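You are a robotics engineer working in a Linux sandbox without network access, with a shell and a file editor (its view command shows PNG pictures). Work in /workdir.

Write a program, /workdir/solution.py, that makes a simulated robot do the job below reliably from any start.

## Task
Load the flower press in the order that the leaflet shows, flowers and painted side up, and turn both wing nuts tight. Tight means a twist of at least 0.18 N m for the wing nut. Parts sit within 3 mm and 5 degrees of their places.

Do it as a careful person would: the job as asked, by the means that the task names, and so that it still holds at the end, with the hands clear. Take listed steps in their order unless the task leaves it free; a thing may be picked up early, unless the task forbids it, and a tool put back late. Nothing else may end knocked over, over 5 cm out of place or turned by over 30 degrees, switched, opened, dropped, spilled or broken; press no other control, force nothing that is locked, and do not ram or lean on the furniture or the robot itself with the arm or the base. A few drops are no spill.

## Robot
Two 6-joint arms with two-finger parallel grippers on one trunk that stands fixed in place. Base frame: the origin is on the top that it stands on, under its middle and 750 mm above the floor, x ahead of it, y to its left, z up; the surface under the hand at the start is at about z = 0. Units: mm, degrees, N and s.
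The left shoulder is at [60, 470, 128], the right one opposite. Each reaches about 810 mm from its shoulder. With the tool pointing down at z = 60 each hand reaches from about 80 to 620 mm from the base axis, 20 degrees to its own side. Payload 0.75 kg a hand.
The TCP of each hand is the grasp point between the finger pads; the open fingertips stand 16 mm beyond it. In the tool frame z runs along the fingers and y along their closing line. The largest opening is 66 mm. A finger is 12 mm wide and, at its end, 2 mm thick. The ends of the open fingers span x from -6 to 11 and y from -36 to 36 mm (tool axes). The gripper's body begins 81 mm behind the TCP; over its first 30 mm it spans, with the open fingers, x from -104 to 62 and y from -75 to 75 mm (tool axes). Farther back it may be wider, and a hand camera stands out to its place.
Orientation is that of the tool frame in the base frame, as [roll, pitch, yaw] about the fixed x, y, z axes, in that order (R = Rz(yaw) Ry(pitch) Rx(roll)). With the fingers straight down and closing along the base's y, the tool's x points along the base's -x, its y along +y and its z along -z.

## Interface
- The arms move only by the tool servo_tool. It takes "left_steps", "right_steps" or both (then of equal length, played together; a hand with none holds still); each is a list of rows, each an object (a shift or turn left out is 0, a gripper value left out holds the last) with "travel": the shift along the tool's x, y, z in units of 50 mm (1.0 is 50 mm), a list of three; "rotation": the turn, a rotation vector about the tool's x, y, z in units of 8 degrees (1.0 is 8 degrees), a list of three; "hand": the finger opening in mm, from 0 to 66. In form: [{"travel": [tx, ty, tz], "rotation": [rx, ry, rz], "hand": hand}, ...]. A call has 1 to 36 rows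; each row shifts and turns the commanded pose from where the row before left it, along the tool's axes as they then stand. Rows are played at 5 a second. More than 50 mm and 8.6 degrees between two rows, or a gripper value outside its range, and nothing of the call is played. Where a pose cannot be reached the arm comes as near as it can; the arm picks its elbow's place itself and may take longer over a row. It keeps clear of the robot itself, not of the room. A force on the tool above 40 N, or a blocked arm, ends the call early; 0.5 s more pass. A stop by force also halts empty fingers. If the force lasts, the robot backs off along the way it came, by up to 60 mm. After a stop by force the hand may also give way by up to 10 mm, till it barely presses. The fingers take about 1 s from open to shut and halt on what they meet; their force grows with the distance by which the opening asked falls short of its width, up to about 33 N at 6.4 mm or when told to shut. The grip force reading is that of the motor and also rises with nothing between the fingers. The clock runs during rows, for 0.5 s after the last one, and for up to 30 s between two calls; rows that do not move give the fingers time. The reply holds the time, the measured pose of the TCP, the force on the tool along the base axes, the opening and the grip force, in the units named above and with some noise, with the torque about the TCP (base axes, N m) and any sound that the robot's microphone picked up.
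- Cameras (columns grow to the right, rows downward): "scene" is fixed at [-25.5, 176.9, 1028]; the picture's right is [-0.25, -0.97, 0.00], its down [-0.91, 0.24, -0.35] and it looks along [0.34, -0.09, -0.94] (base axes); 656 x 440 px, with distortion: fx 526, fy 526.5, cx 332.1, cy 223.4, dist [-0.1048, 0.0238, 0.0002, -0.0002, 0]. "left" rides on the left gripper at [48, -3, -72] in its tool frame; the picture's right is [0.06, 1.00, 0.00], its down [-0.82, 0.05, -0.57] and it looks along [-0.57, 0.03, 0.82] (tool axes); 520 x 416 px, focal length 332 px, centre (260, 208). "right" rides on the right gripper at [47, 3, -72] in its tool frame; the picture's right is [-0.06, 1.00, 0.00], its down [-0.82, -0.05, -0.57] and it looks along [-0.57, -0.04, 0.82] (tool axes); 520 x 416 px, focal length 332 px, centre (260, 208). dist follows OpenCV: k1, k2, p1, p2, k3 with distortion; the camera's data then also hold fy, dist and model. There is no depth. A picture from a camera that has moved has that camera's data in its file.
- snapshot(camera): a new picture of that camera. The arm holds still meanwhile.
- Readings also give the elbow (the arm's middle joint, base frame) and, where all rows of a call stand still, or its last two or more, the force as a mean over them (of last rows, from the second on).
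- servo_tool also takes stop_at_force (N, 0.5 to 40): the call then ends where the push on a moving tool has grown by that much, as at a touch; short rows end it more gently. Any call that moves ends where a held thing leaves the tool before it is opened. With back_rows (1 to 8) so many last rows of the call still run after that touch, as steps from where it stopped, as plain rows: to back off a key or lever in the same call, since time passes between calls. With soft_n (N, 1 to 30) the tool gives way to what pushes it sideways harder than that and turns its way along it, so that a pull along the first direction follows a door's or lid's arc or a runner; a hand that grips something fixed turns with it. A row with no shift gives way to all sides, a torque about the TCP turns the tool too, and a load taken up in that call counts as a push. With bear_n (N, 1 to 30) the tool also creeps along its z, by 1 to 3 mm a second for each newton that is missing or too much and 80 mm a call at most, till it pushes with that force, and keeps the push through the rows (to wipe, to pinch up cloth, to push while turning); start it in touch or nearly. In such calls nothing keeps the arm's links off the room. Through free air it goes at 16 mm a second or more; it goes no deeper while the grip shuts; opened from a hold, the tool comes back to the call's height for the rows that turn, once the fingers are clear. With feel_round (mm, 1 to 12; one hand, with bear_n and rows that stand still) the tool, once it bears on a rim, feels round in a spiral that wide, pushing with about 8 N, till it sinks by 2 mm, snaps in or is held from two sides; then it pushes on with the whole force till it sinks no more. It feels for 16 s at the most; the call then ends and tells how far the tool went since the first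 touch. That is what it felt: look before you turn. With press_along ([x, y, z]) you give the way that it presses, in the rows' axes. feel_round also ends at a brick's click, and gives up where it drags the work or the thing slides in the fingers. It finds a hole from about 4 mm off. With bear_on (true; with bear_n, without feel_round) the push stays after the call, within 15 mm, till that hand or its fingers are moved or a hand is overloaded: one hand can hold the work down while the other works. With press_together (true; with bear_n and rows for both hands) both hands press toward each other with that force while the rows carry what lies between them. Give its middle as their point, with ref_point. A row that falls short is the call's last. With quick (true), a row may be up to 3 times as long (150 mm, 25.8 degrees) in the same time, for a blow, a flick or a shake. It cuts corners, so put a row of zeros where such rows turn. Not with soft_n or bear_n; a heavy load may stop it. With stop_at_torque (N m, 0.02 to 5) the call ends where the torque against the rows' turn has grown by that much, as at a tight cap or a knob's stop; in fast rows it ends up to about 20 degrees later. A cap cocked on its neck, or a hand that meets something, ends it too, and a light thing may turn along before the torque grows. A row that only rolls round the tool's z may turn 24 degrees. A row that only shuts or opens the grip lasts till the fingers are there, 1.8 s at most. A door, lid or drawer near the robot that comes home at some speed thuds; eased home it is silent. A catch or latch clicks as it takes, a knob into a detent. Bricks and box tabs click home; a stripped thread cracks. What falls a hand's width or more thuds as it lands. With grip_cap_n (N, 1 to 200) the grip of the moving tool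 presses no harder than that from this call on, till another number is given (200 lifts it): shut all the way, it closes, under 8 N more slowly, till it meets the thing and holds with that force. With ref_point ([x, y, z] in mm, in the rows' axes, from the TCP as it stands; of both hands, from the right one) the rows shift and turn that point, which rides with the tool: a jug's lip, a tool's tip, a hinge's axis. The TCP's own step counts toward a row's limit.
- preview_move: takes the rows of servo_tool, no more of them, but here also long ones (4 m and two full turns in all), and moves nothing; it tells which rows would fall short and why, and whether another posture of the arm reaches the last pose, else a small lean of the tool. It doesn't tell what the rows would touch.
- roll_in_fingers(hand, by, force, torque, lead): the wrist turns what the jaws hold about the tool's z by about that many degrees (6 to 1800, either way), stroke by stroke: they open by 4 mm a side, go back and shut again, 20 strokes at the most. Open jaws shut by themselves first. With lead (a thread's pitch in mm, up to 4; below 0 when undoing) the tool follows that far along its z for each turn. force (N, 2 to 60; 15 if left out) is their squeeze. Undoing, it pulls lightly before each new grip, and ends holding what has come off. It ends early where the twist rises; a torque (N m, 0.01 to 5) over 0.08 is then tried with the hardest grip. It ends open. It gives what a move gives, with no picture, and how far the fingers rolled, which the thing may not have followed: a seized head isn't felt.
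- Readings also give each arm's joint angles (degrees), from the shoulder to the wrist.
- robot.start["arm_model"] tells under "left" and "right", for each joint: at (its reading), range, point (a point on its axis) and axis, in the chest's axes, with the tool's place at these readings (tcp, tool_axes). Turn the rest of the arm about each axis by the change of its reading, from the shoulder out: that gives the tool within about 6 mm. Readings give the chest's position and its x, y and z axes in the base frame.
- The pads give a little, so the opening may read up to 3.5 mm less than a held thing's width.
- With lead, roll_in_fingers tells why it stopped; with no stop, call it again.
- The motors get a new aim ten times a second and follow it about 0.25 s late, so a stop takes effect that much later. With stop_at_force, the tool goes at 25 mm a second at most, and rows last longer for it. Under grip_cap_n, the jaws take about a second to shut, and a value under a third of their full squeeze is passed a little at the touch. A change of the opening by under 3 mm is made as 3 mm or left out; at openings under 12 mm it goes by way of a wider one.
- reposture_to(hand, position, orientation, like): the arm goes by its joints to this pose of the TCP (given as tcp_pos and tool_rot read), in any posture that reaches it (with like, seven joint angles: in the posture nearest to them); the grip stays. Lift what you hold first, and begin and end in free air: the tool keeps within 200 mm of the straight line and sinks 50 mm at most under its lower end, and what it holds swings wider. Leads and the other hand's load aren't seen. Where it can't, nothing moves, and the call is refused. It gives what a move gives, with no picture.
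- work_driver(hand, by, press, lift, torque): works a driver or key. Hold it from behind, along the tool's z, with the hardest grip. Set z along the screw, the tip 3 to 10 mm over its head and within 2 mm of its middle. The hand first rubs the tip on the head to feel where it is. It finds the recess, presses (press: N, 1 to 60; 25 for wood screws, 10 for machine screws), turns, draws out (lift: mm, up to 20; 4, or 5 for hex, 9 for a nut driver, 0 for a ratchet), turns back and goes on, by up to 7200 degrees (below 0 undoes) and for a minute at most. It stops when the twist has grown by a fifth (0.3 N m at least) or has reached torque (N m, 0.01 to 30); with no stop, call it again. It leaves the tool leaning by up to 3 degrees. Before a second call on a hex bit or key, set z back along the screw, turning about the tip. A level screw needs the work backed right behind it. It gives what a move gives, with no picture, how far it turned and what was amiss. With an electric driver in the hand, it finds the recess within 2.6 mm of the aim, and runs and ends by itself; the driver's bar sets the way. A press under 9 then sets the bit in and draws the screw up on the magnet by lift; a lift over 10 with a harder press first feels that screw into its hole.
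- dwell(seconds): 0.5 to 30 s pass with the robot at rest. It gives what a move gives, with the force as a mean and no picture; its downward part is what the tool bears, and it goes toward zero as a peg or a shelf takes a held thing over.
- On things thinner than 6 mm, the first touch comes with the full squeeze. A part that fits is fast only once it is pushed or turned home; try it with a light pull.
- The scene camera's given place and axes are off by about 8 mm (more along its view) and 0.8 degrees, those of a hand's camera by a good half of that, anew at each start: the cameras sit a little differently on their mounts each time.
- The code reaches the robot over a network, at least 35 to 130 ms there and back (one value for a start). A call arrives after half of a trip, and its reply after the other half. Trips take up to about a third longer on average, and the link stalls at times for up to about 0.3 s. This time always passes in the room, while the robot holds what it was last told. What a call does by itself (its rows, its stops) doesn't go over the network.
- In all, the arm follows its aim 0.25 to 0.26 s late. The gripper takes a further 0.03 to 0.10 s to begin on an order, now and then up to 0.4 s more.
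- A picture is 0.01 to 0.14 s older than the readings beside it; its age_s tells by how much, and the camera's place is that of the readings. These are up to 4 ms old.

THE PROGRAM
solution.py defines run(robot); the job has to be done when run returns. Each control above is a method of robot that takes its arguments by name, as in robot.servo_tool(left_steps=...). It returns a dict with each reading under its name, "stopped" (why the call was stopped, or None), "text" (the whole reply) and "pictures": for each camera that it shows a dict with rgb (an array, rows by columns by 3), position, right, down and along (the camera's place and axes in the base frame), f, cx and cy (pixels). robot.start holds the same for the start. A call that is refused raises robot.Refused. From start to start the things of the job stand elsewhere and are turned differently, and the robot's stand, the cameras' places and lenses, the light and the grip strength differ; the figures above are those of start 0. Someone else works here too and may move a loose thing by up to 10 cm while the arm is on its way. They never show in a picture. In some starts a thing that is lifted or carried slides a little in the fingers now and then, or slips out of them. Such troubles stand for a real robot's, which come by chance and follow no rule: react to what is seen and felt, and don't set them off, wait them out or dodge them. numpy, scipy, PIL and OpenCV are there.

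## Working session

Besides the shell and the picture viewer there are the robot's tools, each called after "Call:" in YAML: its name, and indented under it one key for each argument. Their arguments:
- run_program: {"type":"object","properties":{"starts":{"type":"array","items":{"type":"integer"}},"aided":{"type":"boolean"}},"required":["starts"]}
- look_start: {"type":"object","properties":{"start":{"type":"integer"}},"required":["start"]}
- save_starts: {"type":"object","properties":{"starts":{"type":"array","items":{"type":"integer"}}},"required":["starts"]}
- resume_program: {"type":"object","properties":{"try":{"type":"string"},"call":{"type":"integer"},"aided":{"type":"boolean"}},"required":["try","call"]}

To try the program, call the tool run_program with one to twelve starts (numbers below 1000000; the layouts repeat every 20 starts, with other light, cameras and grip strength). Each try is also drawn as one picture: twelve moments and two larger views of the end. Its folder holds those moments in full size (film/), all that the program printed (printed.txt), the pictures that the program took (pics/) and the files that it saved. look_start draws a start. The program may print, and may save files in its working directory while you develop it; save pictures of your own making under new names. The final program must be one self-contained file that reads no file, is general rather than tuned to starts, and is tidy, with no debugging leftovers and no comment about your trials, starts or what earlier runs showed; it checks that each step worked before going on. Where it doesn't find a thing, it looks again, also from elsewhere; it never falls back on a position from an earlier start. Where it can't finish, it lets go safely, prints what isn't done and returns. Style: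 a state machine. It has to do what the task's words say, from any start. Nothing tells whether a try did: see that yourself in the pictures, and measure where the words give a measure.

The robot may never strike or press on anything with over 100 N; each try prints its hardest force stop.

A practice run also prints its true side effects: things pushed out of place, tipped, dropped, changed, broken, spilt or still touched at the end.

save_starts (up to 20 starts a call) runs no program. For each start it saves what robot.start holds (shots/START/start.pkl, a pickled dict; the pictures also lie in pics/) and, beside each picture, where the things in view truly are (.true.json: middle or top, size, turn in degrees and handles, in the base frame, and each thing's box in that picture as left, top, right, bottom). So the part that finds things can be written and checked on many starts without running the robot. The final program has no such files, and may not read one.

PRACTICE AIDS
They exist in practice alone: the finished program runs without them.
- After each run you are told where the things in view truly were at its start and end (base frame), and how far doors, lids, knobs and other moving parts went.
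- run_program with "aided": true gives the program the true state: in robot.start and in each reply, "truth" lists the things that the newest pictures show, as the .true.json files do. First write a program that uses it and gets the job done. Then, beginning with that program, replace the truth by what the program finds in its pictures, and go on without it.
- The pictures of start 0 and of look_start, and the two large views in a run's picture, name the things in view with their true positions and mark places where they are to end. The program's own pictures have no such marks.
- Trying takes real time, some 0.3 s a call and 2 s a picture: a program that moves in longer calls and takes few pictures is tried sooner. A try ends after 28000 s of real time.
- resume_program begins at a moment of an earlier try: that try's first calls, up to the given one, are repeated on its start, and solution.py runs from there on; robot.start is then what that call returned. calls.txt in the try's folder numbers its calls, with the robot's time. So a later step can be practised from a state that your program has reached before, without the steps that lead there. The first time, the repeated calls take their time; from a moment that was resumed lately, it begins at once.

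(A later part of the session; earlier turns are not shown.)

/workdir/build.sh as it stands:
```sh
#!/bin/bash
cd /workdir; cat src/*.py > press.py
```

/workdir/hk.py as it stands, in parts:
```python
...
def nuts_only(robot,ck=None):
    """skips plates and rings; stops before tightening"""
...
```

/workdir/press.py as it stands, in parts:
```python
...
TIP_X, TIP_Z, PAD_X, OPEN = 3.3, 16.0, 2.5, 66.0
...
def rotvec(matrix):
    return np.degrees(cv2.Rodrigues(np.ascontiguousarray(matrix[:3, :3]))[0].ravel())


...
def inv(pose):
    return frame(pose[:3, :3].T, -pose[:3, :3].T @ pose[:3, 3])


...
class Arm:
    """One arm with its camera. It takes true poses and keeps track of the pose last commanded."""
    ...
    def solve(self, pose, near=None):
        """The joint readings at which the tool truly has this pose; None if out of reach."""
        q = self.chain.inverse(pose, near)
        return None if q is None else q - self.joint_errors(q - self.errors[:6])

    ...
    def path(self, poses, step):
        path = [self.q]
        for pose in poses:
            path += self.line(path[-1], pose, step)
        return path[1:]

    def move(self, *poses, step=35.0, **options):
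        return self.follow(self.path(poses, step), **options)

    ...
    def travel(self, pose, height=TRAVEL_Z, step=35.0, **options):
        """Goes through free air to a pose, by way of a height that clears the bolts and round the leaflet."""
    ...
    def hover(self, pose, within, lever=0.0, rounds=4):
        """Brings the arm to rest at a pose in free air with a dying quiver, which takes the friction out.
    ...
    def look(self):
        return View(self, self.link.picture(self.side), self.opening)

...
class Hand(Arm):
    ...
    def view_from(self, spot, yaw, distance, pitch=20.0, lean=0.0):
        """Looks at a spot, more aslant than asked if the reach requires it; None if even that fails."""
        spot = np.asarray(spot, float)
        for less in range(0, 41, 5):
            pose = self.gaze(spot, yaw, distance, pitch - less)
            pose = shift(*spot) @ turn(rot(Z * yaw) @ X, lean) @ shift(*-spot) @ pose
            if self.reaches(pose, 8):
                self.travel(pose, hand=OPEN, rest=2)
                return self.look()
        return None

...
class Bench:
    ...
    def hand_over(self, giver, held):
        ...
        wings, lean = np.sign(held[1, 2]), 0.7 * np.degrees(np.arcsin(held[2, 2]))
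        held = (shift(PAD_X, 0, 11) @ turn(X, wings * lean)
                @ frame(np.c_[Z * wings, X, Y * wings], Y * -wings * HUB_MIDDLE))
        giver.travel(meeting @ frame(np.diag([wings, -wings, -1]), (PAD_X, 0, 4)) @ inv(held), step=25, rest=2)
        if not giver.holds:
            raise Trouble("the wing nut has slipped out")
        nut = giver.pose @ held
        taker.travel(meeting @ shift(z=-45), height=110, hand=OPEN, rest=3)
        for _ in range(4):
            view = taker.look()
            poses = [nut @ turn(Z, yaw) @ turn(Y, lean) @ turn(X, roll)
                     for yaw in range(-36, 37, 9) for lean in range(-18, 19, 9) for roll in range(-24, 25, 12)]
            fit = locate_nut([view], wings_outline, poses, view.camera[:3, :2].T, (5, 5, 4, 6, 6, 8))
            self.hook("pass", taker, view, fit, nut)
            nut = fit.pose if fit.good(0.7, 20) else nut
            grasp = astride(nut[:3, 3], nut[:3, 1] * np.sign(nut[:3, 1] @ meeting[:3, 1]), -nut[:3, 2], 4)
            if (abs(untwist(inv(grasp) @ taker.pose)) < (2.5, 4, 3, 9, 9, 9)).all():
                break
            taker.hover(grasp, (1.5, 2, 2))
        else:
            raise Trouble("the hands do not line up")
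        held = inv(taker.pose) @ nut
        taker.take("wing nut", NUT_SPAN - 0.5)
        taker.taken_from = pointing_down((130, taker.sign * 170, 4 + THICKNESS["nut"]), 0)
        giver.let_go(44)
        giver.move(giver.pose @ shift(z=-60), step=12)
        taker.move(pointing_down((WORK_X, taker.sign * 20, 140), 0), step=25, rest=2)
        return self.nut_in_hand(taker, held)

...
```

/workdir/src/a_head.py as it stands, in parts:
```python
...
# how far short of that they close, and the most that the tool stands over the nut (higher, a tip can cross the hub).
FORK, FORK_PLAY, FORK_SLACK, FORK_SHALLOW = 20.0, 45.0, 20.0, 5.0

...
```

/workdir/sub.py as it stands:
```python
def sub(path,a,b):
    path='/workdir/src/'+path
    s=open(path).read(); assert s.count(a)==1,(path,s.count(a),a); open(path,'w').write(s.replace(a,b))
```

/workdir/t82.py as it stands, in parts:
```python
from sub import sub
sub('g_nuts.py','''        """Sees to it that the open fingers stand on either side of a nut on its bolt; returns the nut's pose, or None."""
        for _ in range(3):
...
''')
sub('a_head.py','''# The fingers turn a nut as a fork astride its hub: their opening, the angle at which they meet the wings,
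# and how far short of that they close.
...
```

```bash
cd /workdir && grep -n -B9 -A14 "cannot reach" runs/057_start141/out.txt | cut -c1-230; grep -h "^  pass" runs/057_*/out.txt runs/054_*/out.txt runs/049_*/out.txt | sed -E 's/^  pass [0-9]+ \[([^]]*)\] in tool \[([^]]*)\] ([0-9.]+).*/\1 \2 \3/' | awk '$9>30 {printf "%d/%d/%d(%s) ", $4,$5,$6,$13}'
```

```text
162-  nut 919 [345.77  -6.77  89.99  79.78   0.45   0.06] 0.92 60.0 [([342.0, -5.0, 85.0], -100.0, 0)]
163-STATE fetch_nut ('nut', -1) t 919 call 458 real 1465 [277.31   7.24 -10.14] [([275.0, 6.0, 41.0], 170.0, 0)]
164-  nut 934 [ 505.68 -465.25   10.3   156.58   76.76   24.39] 0.96 142.0 [([342.0, -5.0, 85.0], -100.0, 0), ([500.0, -470.0, 9.0], 157.0, 77)]
165-  room 934 [ 500.02 -475.24    7.59] 0.05701695884146341 0.3432926829268293 0.0
166-  before 937 [-0.14 -0.29  1.36] 0.89 71.0
167-  landed 955 [-1.25 -1.5  -1.1  -0.23 -0.22  0.16] [4.3, -1.3, 3.3]
168-  gripped 12.5 [ 5.   12.93 12.18] 11.8
169-STATE pass_nut ('nut', -1) t 962 call 480 real 1507 [277.31   7.24 -10.14] [([275.0, 6.0, 41.0], 170.0, 0)]
170-  pass 971 [ 1.37  1.87 -1.04 10.75 15.6  -1.47] in tool [ -1.78  -3.03  53.11 -26.6   16.61 175.3 ] 0.89 31.0 10.7
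171:TROUBLE 971 call 483 pass_nut the left hand cannot reach [ 271. -125.  110.] None
172-STATE check_base ('nut', -1) t 1000 call 497 real 1554 [277.31   7.24 -10.14] [([275.0, 6.0, 41.0], 170.0, 0)]
173-STATE fetch_base ('nut', -1) t 1004 call 500 real 1558 [278.77   5.26 -10.06] [([275.0, 6.0, 41.0], 170.0, 0)]
174-STATE study ('nut', -1) t 1004 call 500 real 1558 [278.77   5.26 -10.06] [([275.0, 6.0, 41.0], 170.0, 0)]
175-STATE check_part ('nut', -1) t 1004 call 500 real 1558 [278.77   5.26 -10.06] [([275.0, 6.0, 41.0], 170.0, 0)]
176-  nut 1011 [220.1   20.2   85.21 113.53   0.11   0.02] 0.33 22.0 [([342.0, -5.0, 85.0], -100.0, 0)]
177-  nut 1014 [207.72  12.66  85.75 158.63   0.08  -0.04] 0.29 19.0 [([342.0, -5.0, 85.0], -100.0, 0)]
178-  nut 1018 [206.23  14.38  85.41 149.24   0.2   -0.03] 0.42 29.0 [([342.0, -5.0, 85.0], -100.0, 0)]
179-STATE fetch_nut ('nut', -1) t 1018 call 508 real 1571 [278.37   6.97 -10.5 ] [([275.0, 6.0, 41.0], 170.0, 0)]
180-  nut 1027 [ 507.78 -463.95   10.29  151.9    79.46   22.73] 0.96 147.0 [([342.0, -5.0, 85.0], -100.0, 0), ([502.0, -468.0, 8.0], 152.0, 80)]
181-  room 1027 [ 501.54 -473.72    8.13] 0.012501587906504064 0.4046462144308943 0.0
182-  before 1031 [ 0.   -0.38  0.89] 0.88 72.0
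183-  landed 1040 [-0.51  0.17 -0.59  0.12  0.11 -0.21] [3.5, -0.4, -0.9]
184-  gripped 12.5 [ 3.8  11.47 11.97] 11.1
185-STATE pass_nut ('nut', -1) t 1048 call 522 real 1602 [278.37   6.97 -10.5 ] [([275.0, 6.0, 41.0], 170.0, 0)]
-2/-5/-1(1.0) 6/1/0(0.97) 1/0/0(1.0) 10/15/-1(0.89) -21/15/4(0.8) -9/-1/-2(1.0) -1/17/1(0.95) -7/3/1(1.0) -8/0/1(0.97) -5/-4/-1(1.0) -1/1/0(1.0) 2/-2/0(1.0) 0/0/1(1.0) -8/2/-1(1.0) -3/0/-1(1.0) -2/16/-3(1.0) -3/1/1(1.0) -2/-14/0(0.93) -2/-2/0(0.95) -1/-11/2(1.0) -2/0/0(0.97) 0/-1/0(1.0) -4/3/-1(1.0) -6/0/0(1.0) 0/-16/0(0.98) 0/10/0(0.89) 2/-2/-2(1.0) -4/14/-5(1.0) -4/-1/-1(0.95) 0/11/0(0.97) -1/16/0(0.95) -9/-1/-2(0.89) 0/12/-3(1.0) -1/-1/-2(1.0) 5/2/0(0.97) -1/17/-4(1.0) 1/-3/0(0.98) -2/17/-4(1.0) 0/0/-3(1.0) -9/2/4(0.95) -1/-18/0(0.91) -1/3/-2(0.95) 1/0/-1(0.97) -6/2/-2(0.97) -4/6/1(0.97) -8/0/2(0.95) 0/11/28(0.97) -14/4/-14(0.79) 0/18/11(0.93) -9/14/-2(0.93) 0/-1/-2(0.95) 2/1/10(1.0) -2/18/-2(1.0) -6/0/10(1.0) -1/13/0(0.95) -3/0/0(0.97) -2/0/1(1.0) 
```

```bash
cd /workdir && python3 - <<'E'
from sub import sub
sub('d_hand.py','''        """Looks at a spot, more aslant than asked if the reach requires it; None if even that fails."""''',
'''        """Looks at a spot, more aslant than asked if the elbow would stretch; None if it is out of reach even so."""''')
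sub('d_hand.py','''            if self.reaches(pose, 8):
                self.travel(pose, hand=OPEN, rest=2)''','''            if self.reaches(pose, 8) and self.solve(pose)[2] > 35:
                self.travel(pose, hand=OPEN, rest=2)''')
sub('g_nuts.py','''        for _ in range(4):
            view = taker.look()''','''        for _ in range(10):
            view = taker.look()''')
sub('g_nuts.py','''                break
            taker.hover(grasp, (1.5, 2, 2))
''','''                break
            if taker.reaches(grasp):
                taker.hover(grasp, (2, 3, 2.5))
            else:
                was = giver.pose
                giver.move(meeting @ inv(grasp) @ was, step=12, rest=2)
                nut = giver.pose @ inv(was) @ nut
''')
E
./build.sh; cat stub.py; cat > ex7.py <<'E'
"""nuts only; the giver is made to turn whenever the nut is more than 10 degrees off"""
import hk, press as P, numpy as np, inspect
from press import *
def run(robot):
    real=Arm.reaches
    def reaches(self,pose,margin=3.0):
        f=inspect.currentframe().f_back
        if f.f_code.co_name=='hand_over':
            off=np.linalg.norm(rotvec(inv(f.f_locals['meeting'])@pose))
            hk.pr('  off',round(off),real(self,pose,margin))
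            if off>9 and np.linalg.norm((pose-self.pose)[:3,3])>25: return False
        return real(self,pose,margin)
    Arm.reaches=reaches
    hk.nuts_only(robot)
E
cat > solution.py <<'E'
import sys
sys.path.insert(0,'/workdir')
import ex7
def run(robot): ex7.run(robot)
E
```

```text
import sys; sys.path.insert(0,'/workdir')
from hk import *
def run(robot): go(robot)
```

Call:
run_program:
  starts: [161,162,164,167,168,171]
  aided: true

```text
start 161: the program ran to its end; ended at 339 s after 159 calls; force stops 0; side effects: none; picture: runs/061_start161/film.png
truly, at the start (base frame, mm): flower press base middle [374.0, -65.0, 41.0], turned -160.0 degrees; corrugated card middle [222.0, 215.0, 16.0], turned -89.0 degrees; lavender blotter middle [389.0, -293.0, 16.0], turned -91.0 degrees; corrugated card middle [296.0, 214.0, 16.0], turned -90.0 degrees; fern blotter middle [239.0, -293.0, 16.0], turned -90.0 degrees; corrugated card middle [372.0, 214.0, 16.0], turned -91.0 degrees; daisy blotter middle [313.0, -293.0, 16.0], turned -89.0 degrees; corrugated card middle [446.0, 213.0, 16.0], turned -92.0 degrees; painted top board middle [463.0, -293.0, 19.0], turned -90.0 degrees; bobbin spacer middle [386.0, 401.0, 7.0], turned 44.0 degrees; washer middle [241.0, -423.0, 15.0], turned -90.0 degrees; bobbin spacer middle [310.0, 334.0, 12.0], turned -9.0 degrees; washer middle [296.0, -423.0, 15.0], turned -90.0 degrees; wing nut middle [349.0, -449.0, 12.0], turned 108.0 degrees; wing nut middle [501.0, -470.0, 9.0], turned 156.0 degrees; card tray middle [334.0, 249.0, 7.0], turned -91.0 degrees
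truly, at the end (base frame, mm): flower press base middle [269.0, 1.0, 41.0], turned 175.0 degrees; corrugated card middle [222.0, 215.0, 16.0], turned -89.0 degrees; lavender blotter middle [390.0, -291.0, 16.0], turned -91.0 degrees; corrugated card middle [296.0, 214.0, 16.0], turned -90.0 degrees; fern blotter middle [240.0, -292.0, 16.0], turned -89.0 degrees; corrugated card middle [372.0, 214.0, 16.0], turned -91.0 degrees; daisy blotter middle [314.0, -291.0, 16.0], turned -89.0 degrees; corrugated card middle [446.0, 213.0, 16.0], turned -92.0 degrees; painted top board middle [464.0, -290.0, 19.0], turned -90.0 degrees; bobbin spacer middle [386.0, 401.0, 7.0], turned 44.0 degrees; washer middle [243.0, -422.0, 15.0], turned -89.0 degrees; bobbin spacer middle [310.0, 334.0, 12.0], turned -9.0 degrees; washer middle [298.0, -422.0, 15.0], turned -89.0 degrees; wing nut middle [337.0, -5.0, 85.0], turned -94.0 degrees; wing nut middle [201.0, 7.0, 85.0], turned -95.0 degrees; blotter tray middle [352.0, -326.0, 9.0], turned -89.0 degrees
The nut is in its place.
The nut is in its place.

start 162: the program ran to its end; ended at 368 s after 169 calls; force stops 0; side effects: none; picture: runs/061_start162/film.png
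truly, at the start (base frame, mm): flower press base middle [304.0, 21.0, 41.0], turned -134.0 degrees; corrugated card middle [245.0, 320.0, 16.0], turned -89.0 degrees; lavender blotter middle [395.0, -220.0, 16.0], turned -91.0 degrees; corrugated card middle [319.0, 320.0, 16.0], turned -89.0 degrees; fern blotter middle [245.0, -220.0, 16.0], turned -90.0 degrees; corrugated card middle [395.0, 320.0, 16.0], turned -91.0 degrees; daisy blotter middle [319.0, -220.0, 16.0], turned -89.0 degrees; corrugated card middle [469.0, 320.0, 16.0], turned -91.0 degrees; painted top board middle [469.0, -220.0, 19.0], turned -90.0 degrees; bobbin spacer middle [297.0, 450.0, 12.0], turned -90.0 degrees; washer middle [247.0, -350.0, 15.0], turned -90.0 degrees; bobbin spacer middle [429.0, 502.0, 7.0], turned -131.0 degrees; washer middle [302.0, -350.0, 15.0], turned -90.0 degrees; wing nut middle [406.0, -367.0, 12.0], turned 71.0 degrees; wing nut middle [509.0, -419.0, 6.0], turned -5.0 degrees; card tray middle [357.0, 355.0, 7.0], turned -90.0 degrees
truly, at the end (base frame, mm): flower press base middle [264.0, -6.0, 41.0], turned -170.0 degrees; corrugated card middle [245.0, 320.0, 16.0], turned -89.0 degrees; lavender blotter middle [395.0, -220.0, 16.0], turned -91.0 degrees; corrugated card middle [319.0, 320.0, 16.0], turned -89.0 degrees; fern blotter middle [245.0, -220.0, 16.0], turned -90.0 degrees; corrugated card middle [395.0, 320.0, 16.0], turned -91.0 degrees; daisy blotter middle [319.0, -220.0, 16.0], turned -89.0 degrees; corrugated card middle [469.0, 320.0, 16.0], turned -91.0 degrees; painted top board middle [469.0, -220.0, 19.0], turned -90.0 degrees; washer middle [247.0, -350.0, 15.0], turned -90.0 degrees; bobbin spacer middle [429.0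, 502.0, 7.0], turned -131.0 degrees; washer middle [302.0, -350.0, 15.0], turned -90.0 degrees; wing nut middle [331.0, 5.0, 85.0], turned -82.0 degrees; wing nut middle [197.0, -17.0, 85.0], turned -80.0 degrees; blotter tray middle [357.0, -255.0, 9.0], turned -90.0 degrees; card tray middle [357.0, 355.0, 7.0], turned -90.0 degrees
The nut is in its place.
The nut is in its place.

start 164: the program ran to its end; ended at 392 s after 182 calls; force stops 0; side effects: none; picture: runs/061_start164/film.png
truly, at the start (base frame, mm): flower press base middle [277.0, 19.0, 41.0], turned -30.0 degrees; corrugated card middle [247.0, 286.0, 16.0], turned -86.0 degrees; lavender blotter middle [392.0, -258.0, 16.0], turned -91.0 degrees; corrugated card middle [321.0, 289.0, 16.0], turned -87.0 degrees; fern blotter middle [242.0, -258.0, 16.0], turned -90.0 degrees; corrugated card middle [397.0, 292.0, 16.0], turned -88.0 degrees; daisy blotter middle [316.0, -258.0, 16.0], turned -89.0 degrees; corrugated card middle [470.0, 296.0, 16.0], turned -89.0 degrees; painted top board middle [466.0, -257.0, 19.0], turned -90.0 degrees; bobbin spacer middle [293.0, 418.0, 12.0], turned -88.0 degrees; washer middle [245.0, -388.0, 15.0], turned -90.0 degrees; bobbin spacer middle [377.0, 435.0, 12.0], turned 113.0 degrees; washer middle [300.0, -388.0, 15.0], turned -90.0 degrees; wing nut middle [402.0, -389.0, 12.0], turned -28.0 degrees; wing nut middle [551.0, -210.0, 6.0], turned 99.0 degrees; blotter tray middle [355.0, -293.0, 9.0], turned -90.0 degrees
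truly, at the end (base frame, mm): flower press base middle [266.0, 5.0, 41.0], turned -10.0 degrees; corrugated card middle [247.0, 286.0, 16.0], turned -86.0 degrees; lavender blotter middle [393.0, -258.0, 16.0], turned -91.0 degrees; corrugated card middle [321.0, 289.0, 16.0], turned -87.0 degrees; fern blotter middle [243.0, -259.0, 16.0], turned -90.0 degrees; corrugated card middle [397.0, 292.0, 16.0], turned -88.0 degrees; daisy blotter middle [317.0, -258.0, 16.0], turned -89.0 degrees; corrugated card middle [470.0, 296.0, 16.0], turned -89.0 degrees; painted top board middle [467.0, -257.0, 19.0], turned -90.0 degrees; bobbin spacer middle [293.0, 418.0, 12.0], turned -88.0 degrees; washer middle [245.0, -388.0, 15.0], turned -90.0 degrees; bobbin spacer middle [377.0, 435.0, 12.0], turned 113.0 degrees; washer middle [300.0, -388.0, 15.0], turned -90.0 degrees; wing nut middle [333.0, -6.0, 85.0], turned -99.0 degrees; wing nut middle [199.0, 17.0, 85.0], turned -111.0 degrees; blotter tray middle [355.0, -293.0, 9.0], turned -90.0 degrees
The nut is in its place.
The nut is in its place.

start 167: the program ran to its end; ended at 336 s after 161 calls; force stops 0; side effects: none; picture: runs/061_start167/film.png
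truly, at the start (base frame, mm): flower press base middle [282.0, -72.0, 41.0], turned -148.0 degrees; corrugated card middle [233.0, 221.0, 16.0], turned -90.0 degrees; lavender blotter middle [396.0, -298.0, 16.0], turned -94.0 degrees; corrugated card middle [307.0, 220.0, 16.0], turned -91.0 degrees; fern blotter middle [246.0, -290.0, 16.0], turned -93.0 degrees; corrugated card middle [383.0, 219.0, 16.0], turned -92.0 degrees; daisy blotter middle [320.0, -294.0, 16.0], turned -92.0 degrees; corrugated card middle [457.0, 217.0, 16.0], turned -93.0 degrees; painted top board middle [470.0, -302.0, 19.0], turned -93.0 degrees; bobbin spacer middle [287.0, 350.0, 12.0], turned -91.0 degrees; washer middle [242.0, -420.0, 15.0], turned -93.0 degrees; bobbin spacer middle [344.0, 340.0, 12.0], turned 164.0 degrees; washer middle [297.0, -423.0, 15.0], turned -93.0 degrees; wing nut middle [390.0, -436.0, 12.0], turned 94.0 degrees; wing nut middle [567.0, -385.0, 6.0], turned -172.0 degrees; card tray middle [346.0, 254.0, 7.0], turned -91.0 degrees
truly, at the end (base frame, mm): flower press base middle [264.0, -9.0, 41.0], turned 180.0 degrees; corrugated card middle [233.0, 221.0, 16.0], turned -90.0 degrees; lavender blotter middle [396.0, -298.0, 16.0], turned -94.0 degrees; corrugated card middle [307.0, 220.0, 16.0], turned -91.0 degrees; fern blotter middle [246.0, -290.0, 16.0], turned -93.0 degrees; corrugated card middle [383.0, 219.0, 16.0], turned -92.0 degrees; daisy blotter middle [320.0, -294.0, 16.0], turned -92.0 degrees; corrugated card middle [457.0, 217.0, 16.0], turned -93.0 degrees; painted top board middle [470.0, -302.0, 19.0], turned -93.0 degrees; bobbin spacer middle [287.0, 350.0, 12.0], turned -91.0 degrees; bobbin spacer middle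 [344.0, 340.0, 12.0], turned 164.0 degrees; wing nut middle [332.0, -9.0, 85.0], turned -89.0 degrees; wing nut middle [196.0, -8.0, 85.0], turned -91.0 degrees; blotter tray middle [357.0, -331.0, 9.0], turned -93.0 degrees; card tray middle [346.0, 254.0, 7.0], turned -91.0 degrees; press leaflet middle [638.0, -31.0, 133.0], turned -88.0 degrees
The nut is in its place.
The nut is in its place.

start 168: the program ran to its end; ended at 424 s after 200 calls; force stops 0; side effects: none; picture: runs/061_start168/film.png
truly, at the start (base frame, mm): flower press base middle [270.0, -50.0, 41.0], turned -148.0 degrees; corrugated card middle [227.0, 222.0, 16.0], turned -81.0 degrees; lavender blotter middle [395.0, -270.0, 16.0], turned -91.0 degrees; corrugated card middle [301.0, 232.0, 16.0], turned -82.0 degrees; fern blotter middle [245.0, -270.0, 16.0], turned -90.0 degrees; corrugated card middle [376.0, 241.0, 16.0], turned -83.0 degrees; daisy blotter middle [319.0, -270.0, 16.0], turned -89.0 degrees; corrugated card middle [449.0, 251.0, 16.0], turned -84.0 degrees; painted top board middle [469.0, -270.0, 19.0], turned -90.0 degrees; bobbin spacer middle [328.0, 390.0, 12.0], turned -39.0 degrees; washer middle [247.0, -400.0, 15.0], turned -90.0 degrees; bobbin spacer middle [332.0, 348.0, 12.0], turned -63.0 degrees; washer middle [302.0, -400.0, 15.0], turned -90.0 degrees; wing nut middle [358.0, -415.0, 12.0], turned 44.0 degrees; wing nut middle [573.0, -309.0, 6.0], turned -140.0 degrees; card tray middle [334.0, 271.0, 7.0], turned -83.0 degrees
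truly, at the end (base frame, mm): flower press base middle [268.0, -6.0, 41.0], turned -178.0 degrees; corrugated card middle [227.0, 222.0, 16.0], turned -81.0 degrees; lavender blotter middle [395.0, -270.0, 16.0], turned -91.0 degrees; corrugated card middle [301.0, 232.0, 16.0], turned -82.0 degrees; fern blotter middle [245.0, -270.0, 16.0], turned -90.0 degrees; corrugated card middle [376.0, 241.0, 16.0], turned -83.0 degrees; daisy blotter middle [319.0, -270.0, 16.0], turned -89.0 degrees; corrugated card middle [449.0, 251.0, 16.0], turned -84.0 degrees; painted top board middle [469.0, -270.0, 19.0], turned -90.0 degrees; washer middle [247.0, -400.0, 15.0], turned -90.0 degrees; bobbin spacer middle [332.0, 348.0, 12.0], turned -63.0 degrees; washer middle [302.0, -400.0, 15.0], turned -90.0 degrees; wing nut middle [336.0, -4.0, 85.0], turned -88.0 degrees; wing nut middle [200.0, -8.0, 85.0], turned -88.0 degrees; blotter tray middle [357.0, -305.0, 9.0], turned -90.0 degrees; card tray middle [334.0, 271.0, 7.0], turned -83.0 degrees
fetch_nut: the wing nut is not where it was
The nut is in its place.
The nut is in its place.

start 171: the program ran to its end; ended at 422 s after 197 calls; force stops 0; side effects: none; picture: runs/061_start171/film.png
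truly, at the start (base frame, mm): flower press base middle [269.0, 21.0, 41.0], turned 122.0 degrees; corrugated card middle [216.0, 313.0, 16.0], turned -93.0 degrees; lavender blotter middle [395.0, -220.0, 16.0], turned -91.0 degrees; corrugated card middle [290.0, 307.0, 16.0], turned -94.0 degrees; fern blotter middle [245.0, -220.0, 16.0], turned -90.0 degrees; corrugated card middle [365.0, 301.0, 16.0], turned -95.0 degrees; daisy blotter middle [319.0, -220.0, 16.0], turned -89.0 degrees; corrugated card middle [439.0, 295.0, 16.0], turned -96.0 degrees; painted top board middle [469.0, -220.0, 19.0], turned -90.0 degrees; bobbin spacer middle [340.0, 448.0, 12.0], turned 4.0 degrees; washer middle [247.0, -350.0, 15.0], turned -90.0 degrees; bobbin spacer middle [293.0, 501.0, 7.0], turned 178.0 degrees; wing nut middle [400.0, -400.0, 7.0], turned 180.0 degrees; wing nut middle [420.0, -464.0, 7.0], turned -171.0 degrees; card tray middle [330.0, 339.0, 7.0], turned -95.0 degrees; blotter tray middle [357.0, -255.0, 9.0], turned -90.0 degrees
truly, at the end (base frame, mm): flower press base middle [272.0, 8.0, 41.0], turned 176.0 degrees; corrugated card middle [216.0, 313.0, 16.0], turned -93.0 degrees; lavender blotter middle [395.0, -220.0, 16.0], turned -91.0 degrees; corrugated card middle [290.0, 307.0, 16.0], turned -94.0 degrees; fern blotter middle [245.0, -220.0, 16.0], turned -90.0 degrees; corrugated card middle [365.0, 301.0, 16.0], turned -95.0 degrees; daisy blotter middle [319.0, -220.0, 16.0], turned -89.0 degrees; corrugated card middle [439.0, 295.0, 16.0], turned -96.0 degrees; painted top board middle [469.0, -220.0, 19.0], turned -90.0 degrees; bobbin spacer middle [340.0, 448.0, 12.0], turned 4.0 degrees; washer middle [247.0, -350.0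, 15.0], turned -90.0 degrees; bobbin spacer middle [293.0, 501.0, 7.0], turned 178.0 degrees; washer middle [302.0, -350.0, 15.0], turned -90.0 degrees; wing nut middle [204.0, 13.0, 85.0], turned -95.0 degrees; wing nut middle [339.0, 3.0, 85.0], turned -96.0 degrees; blotter tray middle [357.0, -255.0, 9.0], turned -90.0 degrees
The nut is in its place.
The nut is in its place.
```

```bash
cd /workdir; for d in runs/061_*; do echo $d; grep -h "^  pass\|^  held\|^  off\|TROUBLE\|^  before\|^  nut .*\] [01]\.[0-9]* 1[0-9][0-9]" $d/out.txt | sed -E 's/\[\(\[.*//' | tr -s ' ' | cut -c1-150; done
```

```text
runs/061_start161
 nut 170 [ 357.16 -447.39 11.36 108.86 90.38 -12.35] 0.91 148.0 
 before 176 [ 0.06 -0.44 1.4 ] 0.88 71.0
 pass 206 [-2.1 0.62 -2.4 -9.26 1.08 -2.08] in tool [ 0.06 -2.1 52.44 -9.08 -0.08 -1.81] 0.97 38.0 10.1
 off 9 True
 pass 214 [-0.98 -0.62 -0.63 2.31 0.05 0.57] in tool [ 1.85 -0.62 4.13 2.29 -0.31 0.53] 0.98 40.0 10.1
 held 223 [ 3.02 -0.25 4.59 1.13 0.07 0.58] 0.94 51.0 
 nut 268 [ 505.9 -465.87 11.08 154.41 78.24 24.2 ] 0.95 142.0 
 before 272 [-0.02 0.17 0.52] 0.84 66.0
 pass 297 [ 0.77 1.32 -3.7 -0.41 5.82 0.85] in tool [ -0.73 -2.63 53.3 11.83 0.16 -179.35] 1.0 36.0 10.9
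 off 7 True
 pass 301 [ 0.67 0.42 -0.05 0.87 0.12 0.13] in tool [ 1.89 -1.46 2.63 0.48 -1.25 -179.66] 1.0 41.0 10.9
 held 310 [ 2.72 -0.31 3.18 -1.55 0.03 0.04] 0.98 51.0 
runs/061_start162
 nut 192 [ 412.76 -366.43 9.99 73.23 90.34 -14.81] 0.96 150.0 
 before 197 [-0.06 -0.18 0.36] 0.9 73.0
 pass 228 [-5.31 2.89 1.86 -7.64 -0.57 -3.06] in tool [ 2.97 2.34 46.85 -7.53 -1.34 -3.41] 0.97 38.0 11.0
 off 8 True
 pass 236 [-1.2 -0.53 -0.13 -0.73 0.25 0.16] in tool [ 4.36 -0.49 4.29 -0.51 0.48 -0.02] 0.93 39.0 11.0
 held 244 [ 4.05 -0.29 1.39 -0.7 0.8 -0.28] 0.94 50.0 
 nut 292 [ 509.92 -420.49 0.56 -3.69 112.66 1.72] 0.79 125.0 
 before 296 [ 0.04 0.16 -0.71] 0.87 69.0
 pass 322 [-4.01 2.32 2.79 -1.58 8.63 -1.36] in tool [ 3.32 0.78 47.13 -1.02 7.34 -1.74] 0.98 39.0 10.8
 off 8 True
 pass 330 [-0.97 -0.46 -0.61 -0.07 0.45 -0.34] in tool [ 2.4 -0.42 3.41 -0.18 0.23 -0.27] 0.93 39.0 10.6
 held 338 [ 2.55 -0.13 4.24 0.43 0.73 0.15] 0.89 51.0 
runs/061_start164
 nut 195 [ 405.02 -392.06 11.76 -27.93 89.25 -0.27] 0.91 148.0 
 before 199 [ 0.5 -0.02 -1.3 ] 0.99 79.0
 pass 225 [-2.71 -0.02 -1.15 3.91 -0.35 -3.14] in tool [-2.07 0.65 50.03 4.79 -1.41 -3.22] 1.0 39.0 11.1
 off 6 True
 pass 233 [-1.33 -0.08 -1.29 -0.97 -0.28 -0.27] in tool [ 2.47 -1.02 4.12 -1.15 -0.42 -0.28] 1.0 41.0 11.1
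 held 242 [ 2.24 -0.44 0.97 -2.17 -0.45 0.27] 0.96 49.0 
 nut 286 [ 562.72 -205.06 2.48 99.39 113.87 0.87] 0.93 137.0 
 before 291 [-0.43 0.12 0.87] 0.88 68.0
 pass 322 [ 0.04 0.25 -1.46 -1.31 11.35 -3.92] in tool [ 2.21 -1.8 51.91 -0.55 10.93 -4.33] 1.0 41.0 11.2
 off 12 True
 pass 324 [-0.23 -0.02 -0.05 1.59 -0.53 0.18] in tool [ 4.45 -3.78 56.69 0.12 0.09 0.37] 1.0 39.0 11.2
 off 1 True
 pass 328 [ 0.42 0.93 1.03 -0.46 1. -0.08] in tool [ 2.2 -1.89 2.35 -0.99 0.79 -0.16] 0.98 41.0 11.2
 held 337 [ 1.02 -0.36 0.63 -2.23 0.19 -0.58] 0.92 48.0 
runs/061_start167
 nut 173 [ 401.59 -433.83 11.44 94.29 89.28 0.66] 0.86 139.0 
 before 178 [-0.15 -0.47 0.5 ] 0.89 72.0
 pass 203 [-0.04 1.74 -1.38 -2.91 -0.95 -2.61] in tool [ -1.1 -2.73 51.59 -0.89 -4.16 177.69] 1.0 40.0 12.1
 off 4 True
 pass 210 [ 0.63 0.57 -0.69 0.87 -0.79 0.36] in tool [ 4.29 -1.78 5.05 -1.5 -1.2 -179.86] 0.8 33.0 11.9
 held 219 [ 4.07 0.24 5.81 -1.66 0.19 -0.54] 0.89 50.0 
 nut 260 [ 572.05 -378.31 3.7 -171.24 113.4 -2.47] 0.94 148.0 
 before 264 [-0.43 -0.33 1.59] 0.87 67.0
 pass 295 [ -0.2 2.96 -0.9 -4.86 -15.39 1.75] in tool [ -0.61 -1.59 50.85 -22.3 8.92 -177.08] 1.0 42.0 11.2
 off 16 True
 pass 297 [-0.34 -0.27 0.39 -1.27 1.1 0.48] in tool [ 4.15 0.76 55.2 1.77 0.86 -179.46] 0.97 37.0 11.2
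 off 2 True
 pass 305 [-0.9 -0.4 0.53 0.4 -0.65 0.17] in tool [ 0.35 -0.32 2.54 -0.61 -1.06 -179.77] 0.88 37.0 11.2
 held 313 [ 1.38 0.25 3.3 -0.83 0.16 -0.38] 0.91 49.0 
runs/061_start168
 nut 214 [ 366.08 -414.33 13. 45.07 88.14 0.31] 0.96 156.0 
 before 217 [-0.52 -1.38 0.01] 0.01 1.0
TROUBLE 217 call 100 fetch_nut the wing nut is not where it was None
 nut 240 [ 442.98 -405.06 8.28 36.37 113.07 0.48] 0.99 154.0 
 before 244 [-0.18 -0.14 0.67] 0.92 72.0
 pass 266 [-0.91 0.44 -1.07 -9.24 0.09 -0.8 ] in tool [-0.67 -0.58 50.27 -8.96 -1.14 -0.51] 1.0 39.0 12.2
 off 9 True
 pass 281 [-1.07 -1.01 -0.64 3.65 0.25 0.91] in tool [ 5.32 -0.01 5.28 3.78 0.65 0.82] 0.93 38.0 12.2
 off 5 True
 pass 288 [-0.82 -0.08 0.15 -3.89 0.79 -2.02] in tool [ 4. 0.13 4.5 -3.82 1.04 -1.73] 0.85 35.0 12.2
 held 297 [ 4.22 0.36 5.76 -0.54 0.75 0.11] 0.94 51.0 
 nut 345 [ 572.89 -297.59 2.62 -139.88 113.85 -0.61] 0.96 154.0 
 before 352 [ 0.24 -0.27 0.46] 0.88 68.0
 pass 380 [-1.39 0.3 0.4 -1.04 10.42 0.28] in tool [-1.59 1.23 45.43 -0.03 9.6 -0.09] 0.95 40.0 9.9
 off 10 True
 pass 381 [ 0.81 0.14 -1.7 1.31 -1.08 0.77] in tool [ 2.71 -1.47 57.44 -0.02 -0.84 1.52] 0.95 37.0 9.9
 off 2 True
 pass 386 [0.32 0.42 2.27 0.63 1.92 0.71] in tool [ 2.71 -1.79 0.97 0.27 1.64 0.71] 0.83 35.0 9.9
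 held 394 [ 3.25 0.41 1.36 -0.41 0.94 -0.45] 0.96 50.0 
runs/061_start171
 nut 254 [ 417.96 -456.58 5.9 -171.35 95.21 0.65] 0.98 158.0 
 before 257 [0.23 0.32 0.25] 0.87 73.0
 pass 285 [-0.14 1.65 -3. -0.43 -3.92 0.68] in tool [ -6.13 -2.03 51.7 -3.88 0.15 -179.72] 1.0 40.0 10.6
 off 3 True
 pass 293 [ 1.23 0.61 0.57 -1.89 -0.32 1.2 ] in tool [ 3. -0.84 1.16 0.01 3.31 -178.35] 0.98 40.0 10.6
 held 302 [ 3.28 -0.11 1.99 1.09 0.2 1.12] 0.94 49.0 
 nut 343 [ 398.34 -393.09 3.84 -179.86 104.19 0.52] 0.96 155.0 
 before 347 [0.35 0.36 1.13] 0.86 69.0
 pass 376 [ -2.29 1.35 -3.3 -0.45 -10.35 0.06] in tool [ -1.93 -4.16 54.71 15.09 -1.42 179.21] 0.98 40.0 11.2
 off 10 True
 pass 378 [ 0.32 -0.2 0.22 -0.54 0.07 -0.16] in tool [ 5.92 -2.99 56.45 -0.41 -0.81 -179.81] 1.0 38.0 10.9
 off 0 True
 pass 386 [-0.51 -0.36 1.58 0.96 -0.25 -0.33] in tool [ 1.27 -0.52 2.29 0.35 1.85 179.43] 0.9 37.0 10.9
 held 395 [ 1.45 -0.24 3.11 -1.07 0.55 -0.31] 0.95 53.0 
```

```bash
cd /workdir && cp -r src old/src_061 && python3 - <<'E'
from sub import sub
sub('a_head.py','FORK, FORK_PLAY, FORK_SLACK, FORK_SHALLOW = 20.0, 45.0, 20.0, 5.0','FORK, FORK_PLAY, FORK_SLACK, FORK_SHALLOW = 15.5, 37.0, 20.0, 5.0')
E
./build.sh; cp stub.py solution.py
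```

```text
(no output)
```

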